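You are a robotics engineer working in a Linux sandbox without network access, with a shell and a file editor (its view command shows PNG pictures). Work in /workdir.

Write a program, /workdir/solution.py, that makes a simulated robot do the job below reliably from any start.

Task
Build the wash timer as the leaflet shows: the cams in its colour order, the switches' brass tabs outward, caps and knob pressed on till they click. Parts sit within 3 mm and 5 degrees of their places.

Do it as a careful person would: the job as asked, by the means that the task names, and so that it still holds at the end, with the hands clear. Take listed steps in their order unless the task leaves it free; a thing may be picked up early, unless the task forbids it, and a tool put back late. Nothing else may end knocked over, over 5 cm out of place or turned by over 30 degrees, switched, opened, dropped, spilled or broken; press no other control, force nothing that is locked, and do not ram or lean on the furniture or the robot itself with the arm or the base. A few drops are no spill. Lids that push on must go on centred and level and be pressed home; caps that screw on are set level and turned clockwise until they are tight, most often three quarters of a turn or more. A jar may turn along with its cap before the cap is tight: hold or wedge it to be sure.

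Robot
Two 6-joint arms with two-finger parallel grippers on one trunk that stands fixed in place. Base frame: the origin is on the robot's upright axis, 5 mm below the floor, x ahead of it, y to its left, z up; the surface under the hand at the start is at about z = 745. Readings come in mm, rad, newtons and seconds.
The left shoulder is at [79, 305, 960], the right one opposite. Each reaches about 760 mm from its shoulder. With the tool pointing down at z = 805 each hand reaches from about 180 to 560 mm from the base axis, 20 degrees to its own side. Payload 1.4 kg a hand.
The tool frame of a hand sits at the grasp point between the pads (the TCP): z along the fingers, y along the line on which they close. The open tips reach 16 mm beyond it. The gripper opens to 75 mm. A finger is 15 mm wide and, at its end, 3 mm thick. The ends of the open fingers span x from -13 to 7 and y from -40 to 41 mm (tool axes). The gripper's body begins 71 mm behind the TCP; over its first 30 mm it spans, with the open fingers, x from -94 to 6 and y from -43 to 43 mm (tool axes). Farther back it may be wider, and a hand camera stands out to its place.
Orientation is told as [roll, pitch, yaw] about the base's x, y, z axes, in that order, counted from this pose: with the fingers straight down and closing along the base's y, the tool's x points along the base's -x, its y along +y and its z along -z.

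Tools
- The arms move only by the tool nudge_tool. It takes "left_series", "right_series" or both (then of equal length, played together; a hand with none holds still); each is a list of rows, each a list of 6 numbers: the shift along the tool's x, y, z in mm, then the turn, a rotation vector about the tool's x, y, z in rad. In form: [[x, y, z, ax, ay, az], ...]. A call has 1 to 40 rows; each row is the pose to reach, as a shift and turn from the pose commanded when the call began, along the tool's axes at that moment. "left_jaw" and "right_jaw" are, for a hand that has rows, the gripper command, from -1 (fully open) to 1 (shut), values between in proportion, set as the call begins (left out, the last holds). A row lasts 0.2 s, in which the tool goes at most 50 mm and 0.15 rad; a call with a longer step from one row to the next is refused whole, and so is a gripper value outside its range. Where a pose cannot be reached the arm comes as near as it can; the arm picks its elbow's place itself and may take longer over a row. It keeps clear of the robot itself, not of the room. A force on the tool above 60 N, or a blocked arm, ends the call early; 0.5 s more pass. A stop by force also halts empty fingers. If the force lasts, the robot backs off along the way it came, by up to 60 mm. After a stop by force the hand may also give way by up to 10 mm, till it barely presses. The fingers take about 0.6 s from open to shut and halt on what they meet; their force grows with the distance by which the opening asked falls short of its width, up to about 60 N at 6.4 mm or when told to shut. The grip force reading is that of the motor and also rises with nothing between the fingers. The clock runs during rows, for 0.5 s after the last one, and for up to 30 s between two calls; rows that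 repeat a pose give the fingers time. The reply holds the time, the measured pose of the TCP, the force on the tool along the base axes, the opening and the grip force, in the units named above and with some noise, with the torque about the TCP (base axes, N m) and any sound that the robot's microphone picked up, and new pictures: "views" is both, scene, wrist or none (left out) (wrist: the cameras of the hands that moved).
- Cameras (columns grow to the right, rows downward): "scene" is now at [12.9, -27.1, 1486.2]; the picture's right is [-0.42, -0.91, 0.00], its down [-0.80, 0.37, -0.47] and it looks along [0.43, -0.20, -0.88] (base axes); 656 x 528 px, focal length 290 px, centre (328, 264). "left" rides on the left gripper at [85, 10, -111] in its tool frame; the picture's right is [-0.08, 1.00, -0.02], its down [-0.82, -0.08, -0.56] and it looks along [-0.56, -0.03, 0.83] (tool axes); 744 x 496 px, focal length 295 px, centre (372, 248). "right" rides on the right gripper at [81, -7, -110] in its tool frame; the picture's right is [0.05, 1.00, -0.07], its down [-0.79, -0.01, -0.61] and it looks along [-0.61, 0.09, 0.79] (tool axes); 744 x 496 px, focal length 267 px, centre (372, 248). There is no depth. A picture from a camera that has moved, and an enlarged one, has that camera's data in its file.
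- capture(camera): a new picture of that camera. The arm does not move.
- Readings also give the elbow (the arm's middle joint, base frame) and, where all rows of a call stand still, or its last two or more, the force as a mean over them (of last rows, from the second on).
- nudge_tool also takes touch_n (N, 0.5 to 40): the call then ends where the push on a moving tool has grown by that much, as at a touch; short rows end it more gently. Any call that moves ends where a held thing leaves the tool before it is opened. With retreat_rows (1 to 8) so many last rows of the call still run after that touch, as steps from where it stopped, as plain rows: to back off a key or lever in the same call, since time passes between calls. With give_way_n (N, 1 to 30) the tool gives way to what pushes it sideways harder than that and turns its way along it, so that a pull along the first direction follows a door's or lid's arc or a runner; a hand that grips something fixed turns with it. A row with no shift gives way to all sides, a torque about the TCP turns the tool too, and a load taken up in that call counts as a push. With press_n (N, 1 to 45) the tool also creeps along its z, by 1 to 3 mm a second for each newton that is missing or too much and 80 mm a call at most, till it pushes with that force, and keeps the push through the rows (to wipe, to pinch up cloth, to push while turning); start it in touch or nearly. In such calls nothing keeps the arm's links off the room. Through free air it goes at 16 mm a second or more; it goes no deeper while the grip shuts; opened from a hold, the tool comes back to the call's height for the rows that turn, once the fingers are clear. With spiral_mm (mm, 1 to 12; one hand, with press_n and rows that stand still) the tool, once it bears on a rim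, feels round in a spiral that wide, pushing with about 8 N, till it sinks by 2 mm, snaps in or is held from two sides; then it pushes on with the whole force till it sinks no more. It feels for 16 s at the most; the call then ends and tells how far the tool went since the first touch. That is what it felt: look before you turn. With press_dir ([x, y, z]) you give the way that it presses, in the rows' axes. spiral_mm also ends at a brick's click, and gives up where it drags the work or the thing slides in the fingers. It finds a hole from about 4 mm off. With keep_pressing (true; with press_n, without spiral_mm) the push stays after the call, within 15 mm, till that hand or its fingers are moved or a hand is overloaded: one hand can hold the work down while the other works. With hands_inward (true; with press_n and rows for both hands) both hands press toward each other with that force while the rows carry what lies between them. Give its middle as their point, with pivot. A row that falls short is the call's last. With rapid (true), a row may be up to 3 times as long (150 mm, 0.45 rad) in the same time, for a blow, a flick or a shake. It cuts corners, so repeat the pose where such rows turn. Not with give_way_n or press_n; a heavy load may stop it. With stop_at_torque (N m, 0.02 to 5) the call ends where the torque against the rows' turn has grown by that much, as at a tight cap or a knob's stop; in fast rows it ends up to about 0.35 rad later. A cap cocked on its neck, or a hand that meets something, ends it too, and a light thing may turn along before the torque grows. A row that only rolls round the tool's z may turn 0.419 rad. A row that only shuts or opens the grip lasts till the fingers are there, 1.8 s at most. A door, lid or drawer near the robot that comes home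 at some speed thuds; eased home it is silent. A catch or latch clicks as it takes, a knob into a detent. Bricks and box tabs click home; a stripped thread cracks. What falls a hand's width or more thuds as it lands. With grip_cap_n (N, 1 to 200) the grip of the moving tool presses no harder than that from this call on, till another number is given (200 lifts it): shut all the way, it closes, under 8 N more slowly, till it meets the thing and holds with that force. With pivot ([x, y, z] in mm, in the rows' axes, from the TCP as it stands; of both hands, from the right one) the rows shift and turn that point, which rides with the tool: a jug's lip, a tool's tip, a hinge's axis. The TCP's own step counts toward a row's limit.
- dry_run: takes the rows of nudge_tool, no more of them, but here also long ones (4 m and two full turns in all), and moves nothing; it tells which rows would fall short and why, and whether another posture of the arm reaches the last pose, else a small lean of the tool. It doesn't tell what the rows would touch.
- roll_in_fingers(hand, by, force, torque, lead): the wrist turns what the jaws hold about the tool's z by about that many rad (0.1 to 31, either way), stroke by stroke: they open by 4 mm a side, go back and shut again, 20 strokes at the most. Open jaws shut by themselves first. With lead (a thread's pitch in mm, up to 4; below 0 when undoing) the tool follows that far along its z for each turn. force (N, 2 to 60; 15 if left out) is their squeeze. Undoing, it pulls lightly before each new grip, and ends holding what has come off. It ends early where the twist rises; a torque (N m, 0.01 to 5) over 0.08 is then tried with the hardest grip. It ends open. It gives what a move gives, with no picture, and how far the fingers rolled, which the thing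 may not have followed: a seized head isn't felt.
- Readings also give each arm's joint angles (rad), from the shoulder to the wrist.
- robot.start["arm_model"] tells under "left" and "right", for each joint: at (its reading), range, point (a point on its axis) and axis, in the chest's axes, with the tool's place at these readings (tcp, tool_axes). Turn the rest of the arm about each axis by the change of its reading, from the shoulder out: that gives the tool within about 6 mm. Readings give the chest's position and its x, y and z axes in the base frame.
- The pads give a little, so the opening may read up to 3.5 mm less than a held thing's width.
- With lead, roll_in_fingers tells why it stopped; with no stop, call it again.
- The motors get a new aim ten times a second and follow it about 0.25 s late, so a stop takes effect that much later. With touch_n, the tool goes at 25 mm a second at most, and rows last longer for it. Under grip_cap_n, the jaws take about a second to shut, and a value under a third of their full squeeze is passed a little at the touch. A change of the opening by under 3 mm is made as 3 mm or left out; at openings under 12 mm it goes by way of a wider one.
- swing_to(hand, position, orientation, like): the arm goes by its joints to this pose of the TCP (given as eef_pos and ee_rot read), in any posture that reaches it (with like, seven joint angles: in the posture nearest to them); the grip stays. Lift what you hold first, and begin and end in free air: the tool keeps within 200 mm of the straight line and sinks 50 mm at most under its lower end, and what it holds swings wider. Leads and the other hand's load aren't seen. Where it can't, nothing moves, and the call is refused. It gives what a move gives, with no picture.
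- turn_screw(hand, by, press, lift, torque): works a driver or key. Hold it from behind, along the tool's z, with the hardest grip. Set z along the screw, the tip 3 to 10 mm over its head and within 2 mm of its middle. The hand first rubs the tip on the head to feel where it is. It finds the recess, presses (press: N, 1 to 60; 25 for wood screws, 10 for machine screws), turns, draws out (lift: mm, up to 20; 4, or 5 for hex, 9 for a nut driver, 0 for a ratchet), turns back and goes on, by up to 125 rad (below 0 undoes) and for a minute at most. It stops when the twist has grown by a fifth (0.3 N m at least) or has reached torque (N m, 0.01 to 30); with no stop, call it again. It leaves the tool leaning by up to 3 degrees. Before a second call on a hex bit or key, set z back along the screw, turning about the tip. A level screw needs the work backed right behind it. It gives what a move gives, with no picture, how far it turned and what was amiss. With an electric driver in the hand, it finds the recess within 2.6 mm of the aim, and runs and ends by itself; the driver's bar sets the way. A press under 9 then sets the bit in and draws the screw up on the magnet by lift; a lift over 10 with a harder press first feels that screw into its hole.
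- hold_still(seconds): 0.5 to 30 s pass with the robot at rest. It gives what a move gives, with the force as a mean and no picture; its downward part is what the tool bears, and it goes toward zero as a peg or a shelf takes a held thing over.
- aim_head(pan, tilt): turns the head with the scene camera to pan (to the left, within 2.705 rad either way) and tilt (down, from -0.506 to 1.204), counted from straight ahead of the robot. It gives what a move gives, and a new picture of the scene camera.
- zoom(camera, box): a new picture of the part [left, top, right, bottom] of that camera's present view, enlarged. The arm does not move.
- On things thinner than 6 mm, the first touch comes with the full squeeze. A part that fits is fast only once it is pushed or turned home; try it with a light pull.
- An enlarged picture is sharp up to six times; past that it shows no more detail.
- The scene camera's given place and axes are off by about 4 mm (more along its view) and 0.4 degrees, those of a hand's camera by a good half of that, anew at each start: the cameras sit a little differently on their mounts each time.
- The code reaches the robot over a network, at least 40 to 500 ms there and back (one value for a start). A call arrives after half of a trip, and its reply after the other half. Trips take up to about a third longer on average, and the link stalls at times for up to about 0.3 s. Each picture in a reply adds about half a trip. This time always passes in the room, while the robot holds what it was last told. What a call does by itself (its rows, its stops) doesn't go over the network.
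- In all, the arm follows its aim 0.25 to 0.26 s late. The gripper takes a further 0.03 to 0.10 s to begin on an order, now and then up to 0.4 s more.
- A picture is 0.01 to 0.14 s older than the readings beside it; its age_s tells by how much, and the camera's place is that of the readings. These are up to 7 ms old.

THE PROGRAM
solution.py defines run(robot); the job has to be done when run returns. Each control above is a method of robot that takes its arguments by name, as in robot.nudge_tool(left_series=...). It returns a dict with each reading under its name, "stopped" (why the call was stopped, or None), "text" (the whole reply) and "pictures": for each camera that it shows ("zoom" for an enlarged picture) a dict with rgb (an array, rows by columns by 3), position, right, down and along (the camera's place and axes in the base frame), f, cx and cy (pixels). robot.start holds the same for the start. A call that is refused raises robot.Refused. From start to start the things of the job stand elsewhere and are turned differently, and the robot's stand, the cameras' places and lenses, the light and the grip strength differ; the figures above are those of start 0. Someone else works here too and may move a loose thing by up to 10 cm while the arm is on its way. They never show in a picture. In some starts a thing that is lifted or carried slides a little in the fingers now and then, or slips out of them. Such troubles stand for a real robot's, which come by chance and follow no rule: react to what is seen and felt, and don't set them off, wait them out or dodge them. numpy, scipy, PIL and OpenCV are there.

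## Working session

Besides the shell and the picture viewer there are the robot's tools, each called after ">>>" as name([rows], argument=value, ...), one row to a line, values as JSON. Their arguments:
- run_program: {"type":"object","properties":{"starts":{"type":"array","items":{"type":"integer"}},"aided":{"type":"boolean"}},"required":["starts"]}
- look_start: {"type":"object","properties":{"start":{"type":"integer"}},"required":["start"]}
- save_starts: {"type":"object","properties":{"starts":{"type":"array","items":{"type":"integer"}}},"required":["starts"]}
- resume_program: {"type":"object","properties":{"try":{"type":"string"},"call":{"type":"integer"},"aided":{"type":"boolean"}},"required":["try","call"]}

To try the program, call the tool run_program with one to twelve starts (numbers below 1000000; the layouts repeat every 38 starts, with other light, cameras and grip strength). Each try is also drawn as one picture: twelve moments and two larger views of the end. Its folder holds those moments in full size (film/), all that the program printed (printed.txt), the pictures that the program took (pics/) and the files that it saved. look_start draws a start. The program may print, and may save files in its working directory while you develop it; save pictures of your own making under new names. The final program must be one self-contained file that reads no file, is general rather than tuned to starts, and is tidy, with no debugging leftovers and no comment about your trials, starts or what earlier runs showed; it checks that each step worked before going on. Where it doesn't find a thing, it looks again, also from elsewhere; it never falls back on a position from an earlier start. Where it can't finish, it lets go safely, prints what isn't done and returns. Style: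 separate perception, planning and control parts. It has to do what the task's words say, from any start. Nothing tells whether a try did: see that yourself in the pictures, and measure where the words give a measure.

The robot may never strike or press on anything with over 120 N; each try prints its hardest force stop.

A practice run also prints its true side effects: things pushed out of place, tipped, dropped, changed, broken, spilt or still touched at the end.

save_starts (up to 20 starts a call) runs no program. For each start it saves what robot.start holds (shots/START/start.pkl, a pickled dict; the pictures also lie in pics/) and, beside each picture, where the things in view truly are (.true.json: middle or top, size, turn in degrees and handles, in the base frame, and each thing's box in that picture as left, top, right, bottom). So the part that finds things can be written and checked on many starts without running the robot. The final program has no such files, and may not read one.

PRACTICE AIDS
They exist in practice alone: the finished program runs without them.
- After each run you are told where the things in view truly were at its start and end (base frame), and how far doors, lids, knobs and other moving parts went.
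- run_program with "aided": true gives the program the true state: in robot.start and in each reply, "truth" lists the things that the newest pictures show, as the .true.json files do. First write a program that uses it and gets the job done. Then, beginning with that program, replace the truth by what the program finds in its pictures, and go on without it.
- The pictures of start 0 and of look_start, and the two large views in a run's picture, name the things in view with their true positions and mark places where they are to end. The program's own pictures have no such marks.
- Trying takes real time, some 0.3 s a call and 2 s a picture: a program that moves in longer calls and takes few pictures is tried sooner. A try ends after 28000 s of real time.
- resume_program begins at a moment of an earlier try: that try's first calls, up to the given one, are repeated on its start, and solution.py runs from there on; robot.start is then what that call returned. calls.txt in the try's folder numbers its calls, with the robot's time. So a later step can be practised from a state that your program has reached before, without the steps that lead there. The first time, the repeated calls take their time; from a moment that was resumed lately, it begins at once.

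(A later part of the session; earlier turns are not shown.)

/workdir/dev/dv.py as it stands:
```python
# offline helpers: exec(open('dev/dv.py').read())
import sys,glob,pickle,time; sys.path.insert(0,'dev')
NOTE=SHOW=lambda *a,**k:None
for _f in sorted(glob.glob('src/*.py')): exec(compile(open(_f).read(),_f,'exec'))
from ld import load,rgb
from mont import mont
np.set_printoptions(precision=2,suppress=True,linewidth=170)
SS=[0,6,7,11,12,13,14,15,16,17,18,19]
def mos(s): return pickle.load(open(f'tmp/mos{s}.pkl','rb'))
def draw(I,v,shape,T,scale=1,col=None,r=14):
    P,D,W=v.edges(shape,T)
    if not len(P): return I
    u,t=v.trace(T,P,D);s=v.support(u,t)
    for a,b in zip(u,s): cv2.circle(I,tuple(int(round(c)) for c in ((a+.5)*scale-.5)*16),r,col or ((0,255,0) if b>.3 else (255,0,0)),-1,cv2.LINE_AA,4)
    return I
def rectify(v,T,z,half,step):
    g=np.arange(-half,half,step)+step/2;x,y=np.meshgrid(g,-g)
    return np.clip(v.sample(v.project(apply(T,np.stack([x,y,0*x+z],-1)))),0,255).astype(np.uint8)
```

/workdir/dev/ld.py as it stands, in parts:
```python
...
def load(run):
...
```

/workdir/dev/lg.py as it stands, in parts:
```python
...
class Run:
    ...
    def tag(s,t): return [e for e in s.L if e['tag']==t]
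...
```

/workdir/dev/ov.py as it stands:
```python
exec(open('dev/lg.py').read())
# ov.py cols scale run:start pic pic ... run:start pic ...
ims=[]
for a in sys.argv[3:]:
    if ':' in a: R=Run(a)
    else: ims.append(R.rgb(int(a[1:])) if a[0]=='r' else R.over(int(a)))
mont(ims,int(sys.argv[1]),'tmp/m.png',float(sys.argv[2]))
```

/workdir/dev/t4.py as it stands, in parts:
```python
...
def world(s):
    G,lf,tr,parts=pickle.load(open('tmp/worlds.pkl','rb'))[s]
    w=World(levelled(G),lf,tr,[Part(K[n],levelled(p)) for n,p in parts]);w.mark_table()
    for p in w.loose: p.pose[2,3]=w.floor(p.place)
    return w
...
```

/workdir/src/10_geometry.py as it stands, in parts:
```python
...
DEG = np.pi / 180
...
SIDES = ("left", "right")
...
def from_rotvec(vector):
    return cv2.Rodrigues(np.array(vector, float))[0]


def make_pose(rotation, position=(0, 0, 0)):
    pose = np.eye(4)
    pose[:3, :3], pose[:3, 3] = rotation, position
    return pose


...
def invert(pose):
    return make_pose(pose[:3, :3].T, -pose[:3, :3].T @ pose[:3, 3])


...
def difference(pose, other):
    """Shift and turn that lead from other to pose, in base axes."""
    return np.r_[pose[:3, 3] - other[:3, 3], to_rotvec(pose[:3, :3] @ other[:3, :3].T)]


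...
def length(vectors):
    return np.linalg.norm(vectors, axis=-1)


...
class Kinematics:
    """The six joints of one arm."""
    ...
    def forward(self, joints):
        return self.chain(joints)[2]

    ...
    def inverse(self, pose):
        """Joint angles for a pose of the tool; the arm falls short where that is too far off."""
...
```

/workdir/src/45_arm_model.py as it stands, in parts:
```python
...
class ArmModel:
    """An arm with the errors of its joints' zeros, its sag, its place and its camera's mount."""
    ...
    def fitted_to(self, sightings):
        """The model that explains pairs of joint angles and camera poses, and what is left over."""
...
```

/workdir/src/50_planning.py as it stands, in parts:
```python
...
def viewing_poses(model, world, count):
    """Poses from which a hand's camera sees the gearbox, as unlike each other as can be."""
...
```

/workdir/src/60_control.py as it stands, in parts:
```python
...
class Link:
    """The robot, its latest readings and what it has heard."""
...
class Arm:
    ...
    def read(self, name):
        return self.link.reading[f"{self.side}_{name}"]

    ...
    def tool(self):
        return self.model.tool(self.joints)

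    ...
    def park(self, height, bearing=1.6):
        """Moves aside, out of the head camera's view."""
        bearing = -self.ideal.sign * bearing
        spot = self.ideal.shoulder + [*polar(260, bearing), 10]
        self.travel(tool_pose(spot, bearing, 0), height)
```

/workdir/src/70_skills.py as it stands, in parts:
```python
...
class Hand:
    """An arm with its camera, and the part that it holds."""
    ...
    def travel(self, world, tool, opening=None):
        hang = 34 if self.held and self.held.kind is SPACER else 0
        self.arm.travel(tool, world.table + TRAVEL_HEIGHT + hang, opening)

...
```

```bash
cd /workdir && cat > dev/fake.py <<'E'
exec(open('dev/t4.py').read())
class Fake:
    Refused=KeyError
    def __init__(s,n=0):
        s.start=pickle.load(open(f'shots/{n}/start.pkl','rb'));s.r=dict(s.start);s.r['stopped']=None;s.T={h:Kinematics(h).forward(np.delete(s.r[h+'_joint angles'],2)) for h in SIDES};s.path=[]
    def set(s,h,T):
        s.T[h]=T;s.r[h+'_joint angles']=np.insert(Kinematics(h).inverse(T),2,0);return s.r
    def swing_to(s,hand,position,orientation,like): return s.set(hand,Kinematics(hand).forward(np.delete(like,2)))
    def nudge_tool(s,**k):
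        h=[h for h in SIDES if h+'_series' in k][0];R=np.array([[0]*6]+k[h+'_series']);d=np.diff(R,axis=0)
        Ts=[s.T[h]@make_pose(from_rotvec(r[3:]),r[:3]) for r in R];a=[length(difference(x,y)[3:]) for x,y in zip(Ts,Ts[1:])];s.path+=Ts
        if length(d[:,:3]).max()>50 or length(d[:,3:]).max()>.15: print('  over',len(R),length(d[:,:3]).max(),length(d[:,3:]).max(),length(d[:,3:]).argmax(),max(a))
        return s.set(h,Ts[-1])
if 'fake' in sys.argv[0]:
  for s in (13,19):
    w=world(s);l=Link(Fake(s))
    for h in SIDES:
        H=Hand(l,h);H.arm.park(950)
        for p in viewing_poses(H.arm.model,w,9): H.travel(w,p)
        H.arm.park(950)
E
python3 dev/fake.py; tail -5 runs/010_start13/notes.txt; tail -3 runs/010_start19/notes.txt; grep -v '  (' runs/010_start12/notes.txt | cut -c1-150 | grep -vE 'seen |move' | tail -62
```

```text
54   (own pic 31 score 0.84)
56   (own pic 32 score 0.84)
58   (own pic 33 score 0.82)
58 calibrated n=9 worst=16.01 zeros=[-0.00 -0.25 1.29 1.44 0.77 -2.45] shift=[2.56 1.58 5.76] mount=[-0.09 1.15 -2.83]
61 unmoved score=0.91 d=[0.21 -0.08 -0.32 -0.00 -0.00 0.00]
50   (own pic 29 score 0.80)
52   (own pic 30 score 0.80)
54   (own pic 31 score 0.84)
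149 taken w=43.30 d=[-0.83 -0.24 -1.43 -0.06 0.05 -0.34]
152 gearbox d=[1.48 -0.34 1.17 -0.12 -0.05 0.03]
154 aim miss=[-0.53 1.79 -8.70 -0.05 -0.16 0.10] left=[1.14 1.30 0.01 0.10] trim=[-0.16 0.50 0.01]
156 aim miss=[-1.50 1.21 -8.82 -0.27 0.00 0.04] left=[0.21 0.72 0.00 0.04] trim=[0.00 0.24 0.00]
158 aim miss=[-1.48 1.09 -8.67 -0.24 0.14 0.09] left=[0.19 0.60 0.00 0.09] trim=[-0.00 0.21 0.06]
160 aim miss=[-1.90 -0.13 -8.83 -0.66 0.14 -0.05] left=[-0.21 -0.63 -0.01 -0.05] trim=[0.01 -0.21 -0.01]
161 tap depth=6 at=[0.86 -2.56 -5.45 0.42 -1.57 0.46]
163 tapped kind=red cam at=[0.14 -1.11 -5.10 0.29 -1.59 0.02]
164 lowered at=[-0.80 0.49 0.58 0.27 -0.20 0.04]
168 seated score=1.00 at=[-0.53 -0.19 -0.06 -0.04 -0.01 0.11]
173 seen2 d=[-1.13 1.06 -0.94 0.03 0.41 0.28] miss=[3.31 1.21 0.65 0.38 -0.09 0.05]
175 down miss=[0.07 0.11 -0.89 0.10 -0.13 -0.23]
178 taken w=43.30 d=[0.14 -0.13 0.16 -0.09 0.78 0.20]
181 set d=[-1.23 -1.53 -0.95 -0.22 0.30 0.08]
189 seen2 d=[0.29 0.42 0.44 0.36 -0.65 0.11] miss=[-1.30 1.42 -0.19 0.69 -0.34 0.12]
190 down miss=[-1.80 1.02 1.60 0.20 0.14 -0.22]
193 taken w=43.30 d=[-0.94 -0.22 -1.69 0.03 -0.20 0.35]
196 gearbox d=[-0.39 -0.72 1.05 -0.06 0.05 -0.25]
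198 aim miss=[0.31 0.42 -6.30 0.10 0.10 -0.04] left=[2.14 -0.03 0.03 -0.04] trim=[-0.46 0.14 -0.07]
200 aim miss=[0.02 -0.74 -6.89 -0.16 0.09 -0.01] left=[2.05 -1.22 -0.01 -0.01] trim=[-0.51 -0.22 0.02]
202 aim miss=[-2.82 0.43 -6.32 0.00 0.75 -0.07] left=[-0.98 -0.01 -0.03 -0.07] trim=[0.22 -0.09 -0.06]
204 aim miss=[-1.25 0.54 -5.85 -0.10 0.38 -0.09] left=[0.47 0.12 0.01 -0.09] trim=[-0.08 0.05 -0.10]
205 tap depth=6 at=[2.52 -0.38 -1.54 0.27 -1.10 0.14]
206 tap depth=10 at=[1.76 -0.25 -1.69 0.43 -0.83 0.22]
208 tapped kind=switch at=[1.98 0.69 -1.58 0.21 -0.80 0.27]
210 aim miss=[-1.22 -0.19 -8.11 -0.12 0.73 -0.29] left=[1.09 -0.75 -0.00 -0.29] trim=[-0.25 -0.20 -0.26]
212 aim miss=[-2.15 0.36 -8.68 0.09 0.89 -0.24] left=[0.34 -0.23 -0.00 -0.24] trim=[-0.06 -0.09 -0.23]
213 tap depth=6 at=[-0.33 0.89 -1.60 0.09 -0.53 -0.02]
214 tap depth=10 at=[-0.67 0.03 -8.09 0.46 -0.68 0.16]
216 tapped kind=switch at=[-1.15 0.54 -9.90 0.46 -0.87 0.28]
217 lowered at=[-0.63 0.34 -0.30 -0.20 0.38 -0.12]
221 seated score=0.97 at=[-0.21 0.23 -1.89 0.10 -1.58 -0.60]
225 seen2 d=[-0.65 -0.36 -1.29 -0.13 0.15 0.32] miss=[-1.63 -2.76 -1.63 -0.33 0.21 0.30]
228 down miss=[-1.57 0.31 -1.37 0.01 0.39 0.00]
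231 taken w=43.30 d=[1.51 -0.25 0.38 0.02 0.32 -0.08]
234 set d=[-1.04 -1.26 0.66 -0.39 0.02 -0.19]
240 trouble what=the white cam is not where it was
256 survey g=0.92 n=16 of=16
261 seen2 d=[0.51 0.25 0.05 -0.12 0.06 -0.14] miss=[1.20 -0.82 -1.23 -0.03 0.23 -0.21]
265 down miss=[2.02 -0.51 2.35 -0.29 -0.30 -0.01]
268 taken w=41.70 d=[0.06 -0.23 -1.84 0.04 -0.06 0.18]
271 gearbox d=[-0.75 -0.39 0.83 -0.17 0.14 0.00]
273 aim miss=[1.33 0.45 -5.54 -0.09 -0.39 -0.03] left=[2.44 0.10 0.05 -0.03] trim=[-0.50 0.25 -0.04]
275 aim miss=[0.33 -0.44 -5.61 -0.41 -0.14 -0.06] left=[1.45 -0.79 -0.01 -0.06] trim=[-0.35 -0.10 -0.06]
277 aim miss=[-0.70 -0.09 -5.66 -0.36 0.09 -0.06] left=[0.43 -0.45 -0.01 -0.06] trim=[-0.11 -0.10 -0.05]
279 aim miss=[-2.96 0.86 -5.66 -0.10 0.56 -0.05] left=[-1.84 0.51 -0.04 -0.05] trim=[0.43 -0.02 -0.05]
281 aim miss=[-0.68 0.15 -5.63 -0.26 0.12 -0.05] left=[0.44 -0.20 0.00 -0.05] trim=[-0.10 -0.02 -0.05]
282 tap depth=6 at=[1.70 -0.26 -1.23 0.30 -1.04 0.20]
283 tap depth=10 at=[1.01 0.03 -8.43 0.69 -1.38 0.02]
285 tapped kind=white cam at=[0.40 0.27 -8.79 0.68 -1.39 -0.01]
286 lowered at=[0.20 -0.85 0.42 -0.09 0.57 0.24]
290 seated score=0.98 at=[0.59 -0.08 -0.68 0.09 -0.02 0.31]
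295 seen2 d=[1.22 0.22 -2.35 -0.08 0.71 0.12] miss=[3.93 -0.17 -2.34 0.14 0.71 -0.03]
297 down miss=[1.32 0.22 -1.88 -0.00 -0.25 0.10]
300 taken w=43.30 d=[-0.21 0.34 1.80 -0.07 -0.37 -0.04]
303 set d=[-1.91 0.34 -1.30 0.14 0.14 0.03]
310 seen2 d=[0.57 -0.10 0.38 -0.02 0.14 -0.21] miss=[0.56 -1.63 -0.67 0.11 0.14 -0.52]
311 down miss=[-0.57 -0.24 1.61 -0.13 0.06 -0.15]
314 taken w=43.30 d=[0.54 -0.20 -1.87 -0.22 0.09 -0.11]
317 gearbox d=[0.54 1.64 0.45 -0.09 -0.01 0.06]
319 aim miss=[-1.32 -0.01 -7.25 -0.00 0.43 0.05] left=[0.77 -0.49 0.01 0.05] trim=[-0.20 -0.08 0.06]
321 trouble what=the gearbox is not where it was
```

```bash
cd /workdir && tail -6 runs/010_start12/notes.txt; tail -3 runs/010_start19/calls.txt | cut -c1-600; cat > dev/t6.py <<'E'
exec(open('dev/lg.py').read())
for r in sys.argv[1:]:
  R=Run(r)
  for e in R.tag('sightings'):
    m,w=ArmModel(Kinematics(e['side']),e['mount']).fitted_to(e['sightings']);print(r,e['side'],w,m.sag/DEG)
    if w>6:
      for q,c in e['sightings']: print('   ',q,difference(m.tool(q),c@invert(m.mount))/[1,1,1,DEG,DEG,DEG])
E
python3 dev/t6.py 010:13 009:7; python3 dev/ov.py 2 .9 010:12 144 145
```

```text
317   (gearbox pic 143 score 0.82)
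317 gearbox d=[0.54 1.64 0.45 -0.09 -0.01 0.06]
319   (gearbox pic 144 score 0.84)
319 aim miss=[-1.32 -0.01 -7.25 -0.00 0.43 0.05] left=[0.77 -0.49 0.01 0.05] trim=[-0.20 -0.08 0.06]
321   (gearbox pic 145 score 0.54)
321 trouble what=the gearbox is not where it was
52 105.7 s zoom
53 107.2 s nudge_tool
54 107.5 s zoom
010:13 left 6.157051949203189 [-0.    0.03 -0.06  0.17 -0.18 -0.  ]
    [ 0.93  0.61  1.08  0.95  1.51 -0.1 ] [-0.01  0.24  0.03  0.05  0.07  0.28]
    [ 1.21  0.44  1.36  1.3   1.73 -1.65] [ 0.4  -0.67  1.41 -0.66  0.1  -0.26]
    [ 0.59  0.23  1.6   1.26  1.04 -1.47] [ 0.09  0.8  -1.75  0.06  0.17 -0.22]
    [ 0.45  0.73  0.87  1.18  1.16 -0.79] [-0.94  0.35 -3.69  0.19  0.15 -0.08]
    [ 0.97 -0.07  1.99  0.79  1.27 -0.52] [-0.07 -0.15  0.49 -0.36  0.2   0.07]
    [ 0.94 -0.09  2.01  0.8   1.85  0.63] [ 0.51 -0.18 -0.53  0.03 -0.01  0.14]
    [1.42 0.79 0.78 1.22 1.93 0.85] [ 0.3  -0.98  2.44 -0.32  0.03  0.05]
    [1.32 0.23 1.62 1.28 2.04 1.6 ] [ 0.14 -0.23  1.67 -0.26  0.16 -0.14]
    [0.69 0.39 1.45 1.25 1.36 1.76] [-0.71  0.82 -1.23  0.06  0.64 -0.29]
010:13 right 16.00798017233007 [-0.   -0.02 -0.29  0.74  0.3   0.  ]
    [ 0.51  0.07  1.74  1.17  1.55 -0.02] [-0.05  0.36  0.84  0.1   0.17 -0.02]
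    [ 1.01  0.3   1.59  1.19  1.74 -1.82] [-0.18 -0.18  2.34  0.73 -0.07 -0.06]
    [-0.14  0.51  1.25  1.29  1.06 -1.38] [-0.16 -0.02 -1.22  0.   -0.12  0.05]
    [-0.13 -0.52  2.29  0.88  1.36 -0.31] [-0.94 -0.56 -1.41  0.    0.61 -0.08]
    [ 0.34 -0.74  2.35  1.04  1.43 -0.19] [ 0.74  0.08 -0.51  0.34  0.01  0.14]
    [ 0.86 -0.19  2.05  0.9   1.89  0.77] [ 1.11  0.5  -0.03  0.35 -0.19 -0.11]
    [0.51 0.97 0.63 1.49 2.05 1.48] [ 0.56  0.11  0.76  0.7  -0.    0.45]
    [0.49 0.99 0.58 1.5  2.06 1.48] [-2.93  0.03 -3.78 -2.29  0.04 -0.82]
    [0.35 0.18 2.09 0.84 2.07 1.13] [ 0.18 -0.32  1.79 -0.25  0.52  0.22]
009:7 left 4.717388464986243 [ 0.    0.01  0.37  0.03 -0.09  0.  ]
009:7 right 8.55210045534572 [-0.    0.01  0.22  0.14 -0.5   0.  ]
    [ 0.51  0.29  1.51  0.84  1.54 -0.01] [-0.81 -0.55 -0.48  0.01  0.   -0.16]
    [ 0.    0.24  1.71  1.27  1.11 -1.82] [-1.14 -0.67 -1.74  0.05  0.12  0.12]
    [ 0.79  0.55  1.3   1.17  1.76 -1.78] [0.72 0.95 0.7  0.25 0.13 0.15]
    [ 0.31  0.78  0.9   1.01  1.25 -0.63] [ 0.04  0.77 -1.5  -0.04  0.01 -0.01]
    [ 0.68 -0.64  2.26  0.99  1.4  -0.29] [-0.07 -1.08  0.17  0.12  0.16 -0.08]
    [ 0.68 -0.27  2.07  1.01  1.97  0.93] [ 0.81 -0.34 -0.32 -0.04  0.   -0.11]
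    [1.3  0.27 1.5  1.04 1.99 1.02] [ 0.76  1.26  5.13  0.62  0.17 -0.19]
    [0.65 0.53 1.3  1.32 2.07 1.76] [0.24 0.39 0.77 0.06 0.31 0.16]
    [0.23 0.67 1.12 1.24 1.38 1.85] [-0.91 -0.36  0.08  0.04 -0.09  0.35]
```

View /workdir/tmp/m.png

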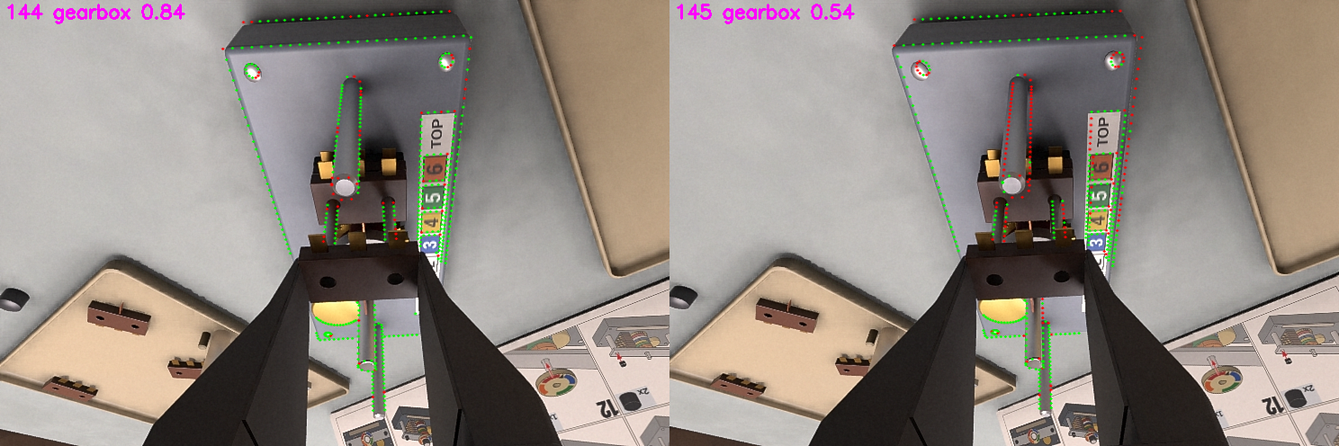

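```bash
cd /workdir && wc -l src/*.py dev/*.py
```

```text
   213 src/10_geometry.py
   208 src/20_shapes.py
   224 src/30_vision.py
   231 src/40_finding.py
    46 src/45_arm_model.py
   115 src/47_looking.py
   321 src/50_planning.py
   187 src/60_control.py
   175 src/70_skills.py
    99 src/80_job.py
    31 dev/a0.py
    94 dev/base0.py
    18 dev/dv.py
    20 dev/e1.py
    30 dev/e2.py
    43 dev/e3.py
    37 dev/e4.py
    27 dev/e5.py
     8 dev/e6.py
     9 dev/ed.py
     7 dev/f2.py
    15 dev/f3.py
    20 dev/fake.py
     5 dev/fl.py
    16 dev/g0.py
    13 dev/g1.py
    31 dev/g2.py
    36 dev/hook.py
    29 dev/k0.py
    15 dev/k1.py
    13 dev/k2.py
    15 dev/ld.py
    21 dev/lg.py
    15 dev/mont.py
    18 dev/mos.py
     7 dev/ov.py
    34 dev/p0.py
    36 dev/p1.py
    26 dev/p2.py
    23 dev/s0.py
    13 dev/t1.py
    19 dev/t2.py
     8 dev/t3.py
    28 dev/t4.py
     8 dev/t5.py
     7 dev/t6.py
   138 dev/vis0.py
  2752 total
```

```bash
cd /workdir && cat src/10_geometry.py src/20_shapes.py
```

```text
"""Builds the wash timer with two soft arms, a head camera and two hand cameras.

Lengths are in mm, angles in rad, forces in N. A pose is a 4 x 4 matrix in the base frame.
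The file has five parts: geometry, perception, planning, control and the job itself.
"""
from collections import Counter
from dataclasses import dataclass, field
from itertools import product

import cv2
import numpy as np
from scipy import fft
from scipy.optimize import least_squares, linear_sum_assignment
from scipy.spatial import ConvexHull
from scipy.spatial.transform import Rotation

# ==================================================================================================
# GEOMETRY
# ==================================================================================================

DEG = np.pi / 180
UP = np.array([0.0, 0.0, 1.0])
SIDES = ("left", "right")
SHOULDERS = {"left": np.array([60.0, 300.0, 960.0]), "right": np.array([60.0, -300.0, 960.0])}


class Trouble(Exception):
    """A step did not work out."""


def rot_x(angle):
    c, s = np.cos(angle), np.sin(angle)
    return np.array([[1, 0, 0], [0, c, -s], [0, s, c]])


def rot_y(angle):
    c, s = np.cos(angle), np.sin(angle)
    return np.array([[c, 0, s], [0, 1, 0], [-s, 0, c]])


def rot_z(angle):
    c, s = np.cos(angle), np.sin(angle)
    return np.array([[c, -s, 0], [s, c, 0], [0, 0, 1]])


def to_rotvec(rotation):
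    return Rotation.from_matrix(rotation).as_rotvec()


def from_rotvec(vector):
    return cv2.Rodrigues(np.array(vector, float))[0]


def make_pose(rotation, position=(0, 0, 0)):
    pose = np.eye(4)
    pose[:3, :3], pose[:3, 3] = rotation, position
    return pose


def level_pose(x, y, z, yaw=0.0):
    return make_pose(rot_z(yaw), (x, y, z))


def shifted(pose, shift):
    return make_pose(pose[:3, :3], pose[:3, 3] + shift)


def raised(pose, height):
    return shifted(pose, UP * height)


def turned(pose, rotvec, pivot):
    rotation = from_rotvec(rotvec)
    return make_pose(rotation, pivot - rotation @ pivot) @ pose


def invert(pose):
    return make_pose(pose[:3, :3].T, -pose[:3, :3].T @ pose[:3, 3])


def apply(pose, points):
    return np.asarray(points, float) @ pose[:3, :3].T + pose[:3, 3]


def difference(pose, other):
    """Shift and turn that lead from other to pose, in base axes."""
    return np.r_[pose[:3, 3] - other[:3, 3], to_rotvec(pose[:3, :3] @ other[:3, :3].T)]


def yaw_of(pose):
    return np.arctan2(pose[1, 0], pose[0, 0])


def lean_of(pose):
    return np.arccos(np.clip(pose[2, 2], -1, 1))


def levelled(pose):
    return level_pose(*pose[:3, 3], yaw_of(pose))


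def wrap(angle, period=2 * np.pi):
    return (angle + period / 2) % period - period / 2


def length(vectors):
    return np.linalg.norm(vectors, axis=-1)


def unit(vectors):
    return vectors / np.maximum(length(vectors), 1e-12)[..., None]


def polar(radius, angle):
    return np.stack([radius * np.cos(angle), radius * np.sin(angle)], -1)


def at_height(points, z):
    points = np.asarray(points, float)
    return np.concatenate([points, np.full((*points.shape[:-1], 1), float(z))], -1)


def hull_planes(points):
    """A convex solid as rows (normal, offset): inside is where normal . p <= offset."""
    equations = np.unique(ConvexHull(points).equations.round(5), axis=0)
    return equations * [1, 1, 1, -1]


def moved_planes(pose, planes):
    normals = planes[:, :3] @ pose[:3, :3].T
    return np.c_[normals, planes[:, 3] + normals @ pose[:3, 3]]


def hidden_by(planes, points, eye):
    """Which points cannot be seen from the eye because the convex solid is in the way."""
    room = planes[:, 3] - points @ planes[:, :3].T
    slope = (eye - points) @ planes[:, :3].T
    cut = room / np.where(np.abs(slope) < 1e-9, 1e-9, slope)
    return np.where(slope < 0, cut, 0).max(1).clip(0) < np.where(slope >= 0, cut, 1).min(1)


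class Kinematics:
    """The six joints of one arm."""

    LOW = np.array([-2.583, -1.536, 0.035, -1.536, 0.035, -2.059])
    HIGH = np.array([3.019, 2.059, 3.054, 1.536, 3.107, 2.059])
    UPPER_ARM, WRIST, SHOULDER_OFFSET = 264.0, 74.0, 20.0
    FOREARM = np.array([-60.0, 0.0, 245.0])
    ELBOW_OFFSET, LEAST_ELBOW = np.arctan2(60, 245), 0.47
    TOOL = np.array([44.0, 0.0, 166.3])

    def __init__(self, side):
        self.sign = 1 if side == "right" else -1
        self.shoulder = SHOULDERS[side]

    def chain(self, joints):
        """A point on each joint's axis, the axes, and the pose of the tool."""
        rotation = rot_z(self.sign * joints[0])
        point = self.shoulder + rotation[:, 0] * self.SHOULDER_OFFSET
        points, axes = [self.shoulder], [UP * self.sign]
        for angle, link in zip(joints[1:4], (UP * self.UPPER_ARM, self.FOREARM, UP * self.WRIST)):
            points.append(point)
            axes.append(rotation[:, 1])
            rotation = rotation @ rot_y(angle)
            point = point + rotation @ link
        rotation = rotation @ rot_x(self.sign * (joints[4] - np.pi / 2))
        points += [point, point]
        axes += [self.sign * rotation[:, 0], self.sign * rotation[:, 2]]
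        rotation = rotation @ rot_z(self.sign * joints[5])
        return np.array(points), np.array(axes), make_pose(rotation, point + rotation @ self.TOOL)

    def forward(self, joints):
        return self.chain(joints)[2]

    def jacobian(self, joints, point):
        """Shift of a point (given in the tool frame) and turn of the tool, per joint angle."""
        points, axes, tool = self.chain(joints)
        return np.c_[np.cross(axes, apply(tool, point) - points), axes].T

    def weight_torques(self, joints):
        """Roughly what the arm's own weight puts on each joint, in N m."""
        points, axes, tool = self.chain(joints)
        centres = np.vstack([(points[1:5] + points[2:6]) / 2, points[5] + 75 * tool[:3, 2]])
        weights = np.array([14.4, 9.6, 4.6, 3.9, 6.9]) * np.triu(np.ones((6, 5)), -1)
        levers = (weights @ centres - weights.sum(1)[:, None] * points) / 1000
        return levers[:, 0] * axes[:, 1] - levers[:, 1] * axes[:, 0]

    def inverse(self, pose):
        """Joint angles for a pose of the tool; the arm falls short where that is too far off."""
        wrist = pose[:3, 3] - pose[:3, :3] @ self.TOOL - self.shoulder
        swing = np.arctan2(wrist[1], wrist[0])
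        rest = rot_z(-swing) @ pose[:3, :3]
        pitch = np.arctan2(rest[0, 2], rest[2, 2]) % (2 * np.pi)
        rest = rot_y(-pitch) @ rest
        side = np.arctan2(-rest[1, 2], rest[2, 2])
        rest = rot_x(-side) @ rest
        out = np.hypot(*wrist[:2]) - self.SHOULDER_OFFSET - self.WRIST * np.sin(pitch)
        up = wrist[2] - self.WRIST * np.cos(pitch)
        upper, fore = self.UPPER_ARM, length(self.FOREARM)
        reach = upper**2 + fore**2 + 2 * upper * fore * np.cos(self.LEAST_ELBOW - self.ELBOW_OFFSET)
        out = min(out, np.sqrt(max(reach - up**2, 0)))
        bend = np.arccos(np.clip((out**2 + up**2 - upper**2 - fore**2) / (2 * upper * fore), -1, 1))
        lift = np.arctan2(out, up) - np.arctan2(fore * np.sin(bend), upper + fore * np.cos(bend))
        elbow = bend + self.ELBOW_OFFSET
        return np.array([self.sign * swing, lift, elbow, pitch - lift - elbow,
                         self.sign * side + np.pi / 2, self.sign * yaw_of(rest)])

    def margin(self, joints):
        """How far the joints are from their stops."""
        return min((joints - self.LOW).min(), (self.HIGH - joints).min())

    def clipped(self, joints, margin=2.5 * DEG):
        return np.clip(joints, self.LOW + margin, self.HIGH - margin)


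# ==================================================================================================
# PERCEPTION: the shapes of things
# ==================================================================================================

def circle(radius, x=0.0, y=0.0):
    return polar(radius, np.arange(48) * np.pi / 24) + [x, y]


def rectangle(x0, y0, x1, y1):
    return np.array([[x0, y0], [x1, y0], [x1, y1], [x0, y1]], float)


def flatted(radius, flat):
    """A circle with a flat on its -y side."""
    return np.maximum(circle(radius), [-radius, -flat])


def along_outline(outline, spacing):
    """Evenly spaced points on a closed outline, and its direction at them."""
    sides = np.roll(outline, -1, 0) - outline
    marks = np.r_[0, np.cumsum(length(sides))]
    count = max(8, round(marks[-1] / spacing))
    way = (np.arange(count) + 0.5) * marks[-1] / count
    index = np.searchsorted(marks, way) - 1
    directions = unit(sides)[index]
    return outline[index] + directions * (way - marks[index])[:, None], directions


class Prism:
    """An upright piece with a counter-clockwise outline; without height, a mark or a hole's rim.

    top, bottom and side tell how much the edges there count in a fit.
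    """

    def __init__(self, outline, z0, z1=None, spacing=2.0, top=1.0, bottom=0.0, side=0.0):
        self.outline, self.z0, self.z1 = outline, z0, z0 if z1 is None else z1
        self.top, self.bottom, self.side, self.spacing = top, bottom, side, spacing
        self.points, self.directions = along_outline(outline, spacing)
        self.planes = None
        if z1 is not None:
            normals = polar(1, np.arange(16) * np.pi / 8)
            walls = np.c_[at_height(normals, 0), (outline @ normals.T).max(0) + 0.7]
            self.planes = np.vstack([walls, [0, 0, 1, z1 - 0.2], [0, 0, -1, -z0 - 0.2]])

    def edges(self, eye):
        """Points, directions and weight of each edge that faces the eye."""
        if self.top:
            yield at_height(self.points, self.z1), at_height(self.directions, 0), self.top
        grazing = 0.15 * abs(eye[2] - self.z0)
        if self.bottom:
            sight = eye[:2] - self.points
            near = sight[:, 0] * self.directions[:, 1] - sight[:, 1] * self.directions[:, 0]
            near = near > grazing
            yield (at_height(self.points[near], self.z0), at_height(self.directions[near], 0),
                   self.bottom)
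        rays = self.outline - eye[:2]
        middle = rays.mean(0)
        if self.side and length(middle) > grazing + length(rays - middle).max():
            bearing = np.arctan2(rays @ [-middle[1], middle[0]], rays @ middle)
            heights = np.arange(self.z0 + self.spacing / 2, self.z1, self.spacing)
            for corner in self.outline[[bearing.argmin(), bearing.argmax()]]:
                points = np.c_[np.tile(corner, (len(heights), 1)), heights]
                yield points, np.tile(UP, (len(heights), 1)), self.side


def visible_edges(shape, eye):
    """Points, directions and weights of the edges of a list of prisms that the eye can see."""
    edges = [(*edge, index) for index, prism in enumerate(shape) for edge in prism.edges(eye)]
    points, directions = (np.vstack([edge[k] for edge in edges]) for k in (0, 1))
    weights, owners = (np.concatenate([[edge[k]] * len(edge[0]) for edge in edges]) for k in (2, 3))
    seen = np.ones(len(points), bool)
    for index, prism in enumerate(shape):
        if prism.planes is not None:
            seen &= (owners == index) | ~hidden_by(prism.planes, points, eye)
    return points[seen], directions[seen], weights[seen]


def face_edges(shape, z):
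    """Points and directions of the level edges at about one height."""
    prisms = [prism for prism in shape
              if prism.top and abs(prism.z1 - z) < 2.1 or prism.bottom and abs(prism.z0 - z) < 1]
    return (np.vstack([prism.points for prism in prisms]),
            np.vstack([prism.directions for prism in prisms]))


def solids_of(shape, pose):
    return [moved_planes(pose, prism.planes) for prism in shape if prism.planes is not None]


PLATE = 8.0                                       # thickness of all flat parts
DECK, PLINTH = 38.0, 46.0                         # heights on the gearbox
SHAFT_TOP, POST_TOP, PIN_TOP = 124.0, 115.5, 96.5
POST_X, PIN_X, PIN_Y = 88.0, 46.0, 13.0
PILLAR = 58.0
LABEL_FIELDS = [(-39.05 + 17.28 * k, -38.0) for k in range(6)]
NOTCHES = {                                       # from and to, in degrees round each cam
    "red": [(23.5, 67.5), (203.5, 247.5)],
    "orange": [(63.5, 117.5), (193.5, 212.5), (313.5, 347.5)],
    "yellow": [(133.5, 257.5)],
    "green": [(33.5, 57.5), (163.5, 227.5)],
    "blue": [(3.5, 37.5), (113.5, 147.5), (303.5, 337.5)],
    "white": [(83.5, 187.5)],
}


def gearbox_shape():
    shape = [
        Prism(rectangle(-103.8, -49, 103.8, 49), 0, DECK - 0.6, 3.8, 0.3, 0.1),
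        Prism(flatted(4.92, 2.97), DECK, SHAFT_TOP - 1, 3.2, 0.3, 0.2, 1),
        Prism(rectangle(34.2, -21.7, 57.7, 21.7), DECK, PLINTH - 0.5, 2.3, 1, 0.5),
        Prism(circle(17, -51.6, 25.9), DECK, 49, 2.2, 0.5, 0.5),
        Prism(rectangle(-75.2, -45.8, 75.2, -30.2), DECK, spacing=3),
    ]
    for sign in (-1, 1):
        shape += [Prism(circle(3.92, sign * POST_X), DECK, POST_TOP - 1, 3.2, 0.3, 0.2, 1),
                  Prism(circle(2.4, PIN_X, sign * PIN_Y), PLINTH, PIN_TOP - 1, 3.2, 0.3, 0, 1),
                  Prism(circle(2.6, sign * 95.7, 39.9), DECK, spacing=1.4),
                  Prism(circle(2.6, sign * 95.7, -39.9), DECK, spacing=1.4)]
    return shape + [Prism(rectangle(x - 7.33, y - 6, x + 7.33, y + 6), DECK, spacing=3.3, top=0.5)
                    for x, y in LABEL_FIELDS]


def keyed_hole():
    return Prism(flatted(5.4, 3.4), PLATE, spacing=0.9)


def cam_shape(notches):
    angles = np.arange(0.5, 360, 2)
    radius = np.full(len(angles), 23.0)
    for start, end in notches:
        inside = (end - start) / 2 - np.abs(wrap(angles - (start + end) / 2, 360))
        radius -= 3 * np.clip(inside / 6 + 0.5, 0, 1)
    return [Prism(polar(radius, angles * DEG), 0, PLATE, 1.5, 1, 0.3), keyed_hole(),
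            Prism(rectangle(-0.8, -18, 0.8, -6), PLATE, spacing=1.2)]


def ratchet_shape():
    angles = (np.arange(30)[:, None] * 12 + [0.3, 10.5]).ravel() * DEG
    return [Prism(polar(np.tile([23.0, 25.0], 30), angles), 0, PLATE, 0.9, 1, 0.3), keyed_hole()]


def dial_shape():
    shape = [Prism(circle(28), 0, PLATE, 2, 1, 0.3), keyed_hole(),
             Prism(np.array([[0, -26.5], [3.3, -16.6], [-3.3, -16.6]]), PLATE)]
    for start in (0, 110, 190, 280):
        arc = np.linspace(start, start + 70, 16) * DEG
        shape.append(Prism(np.vstack([polar(25.8, arc), polar(18.2, arc[::-1])]), PLATE, spacing=3))
    return shape


def switch_shape():
    return ([Prism(rectangle(-11.9, -21.9, 11.9, 21.9), 0, PLATE - 0.2, 1.5, 1, 0.3)]
            + [Prism(circle(3.1, 0, y), PLATE, spacing=1) for y in (-PIN_Y, PIN_Y)]
            + [Prism(rectangle(11, y - 3, 20, y + 3), 4.5, spacing=1.5, top=0.3)
               for y in (-14, 0, 14)])


def bridge_shape():
    return [Prism(rectangle(-102, -17, 102, 17), 0, PLATE, 3, 1, 0.3)] + [
        Prism(circle(radius, x), PLATE, spacing=1)
        for radius, x in ((5.1, -POST_X), (6.2, 0), (5.1, POST_X))]


def leaflet_panel(step):
    """Left, bottom, right and top of a step's panel, from the middle of the leaflet's foot."""
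    row, column = divmod(step - 1, 5)
    return -202 + 80.8 * column, 182.7 - 87.3 * row, -121.2 + 80.8 * column, 270 - 87.3 * row


LEAFLET_LEAN = 60 * DEG
LEAFLET = [Prism(rectangle(-210, 0, 210, 297), 0, spacing=14)] + [
    Prism(rectangle(*leaflet_panel(step)), 0, spacing=14) for step in range(1, 16, 2)]
TRAY_FLOOR, TRAY_RIM = 4.0, 15.5
TRAY = Prism(rectangle(-132, -128, 132, 128), 0, TRAY_RIM, 5)
TRAY_PEGS = [circle(4.5, x, 88) for x in (-30.5, 24.5)]           # in the tray of the small parts


@dataclass(eq=False)
class Kind:
    """A sort of part. Its frame lies in its underside and is turned as the gearbox once fitted."""

    name: str
    shape: list
    height: float
    period: float                                 # turn after which it is the same; 0 if round
    count: int = 1


GEARBOX = Kind("gearbox", gearbox_shape(), DECK, 2 * np.pi)
CAMS = {colour: Kind(f"{colour} cam", cam_shape(notches), PLATE, 2 * np.pi)
        for colour, notches in NOTCHES.items()}
RATCHET = Kind("ratchet wheel", ratchet_shape(), PLATE, 2 * np.pi)
DIAL = Kind("dial", dial_shape(), PLATE, 2 * np.pi)
SWITCH = Kind("switch", switch_shape(), PLATE, 2 * np.pi, 6)
BRIDGE = Kind("bridge", bridge_shape(), PLATE, np.pi)
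SPACER = Kind("pillar", [Prism(circle(8), 0, PILLAR, 1.5, 1, 0.5, 0.5),
                         Prism(circle(4.45), PILLAR, spacing=1)], PILLAR, 0, 2)
CAP = Kind("cap", [Prism(circle(8), 0, 12, 1, 1, 1, 1)], 14, 0, 2)
KNOB = Kind("knob", [Prism(circle(14), 0, 16.5, 1.5, 1, 0.3, 0.3),
                     Prism(circle(10.8), 18, spacing=1.2)], 18, 0)


def assembly_shape(seats):
    """The gearbox with the parts on it; of these only counts what they hide."""
    return GEARBOX.shape + [Prism(footprint(seat.kind, seat.pose), seat.z,
                                  seat.z + seat.kind.height + 0.5, top=0) for seat in seats]
```

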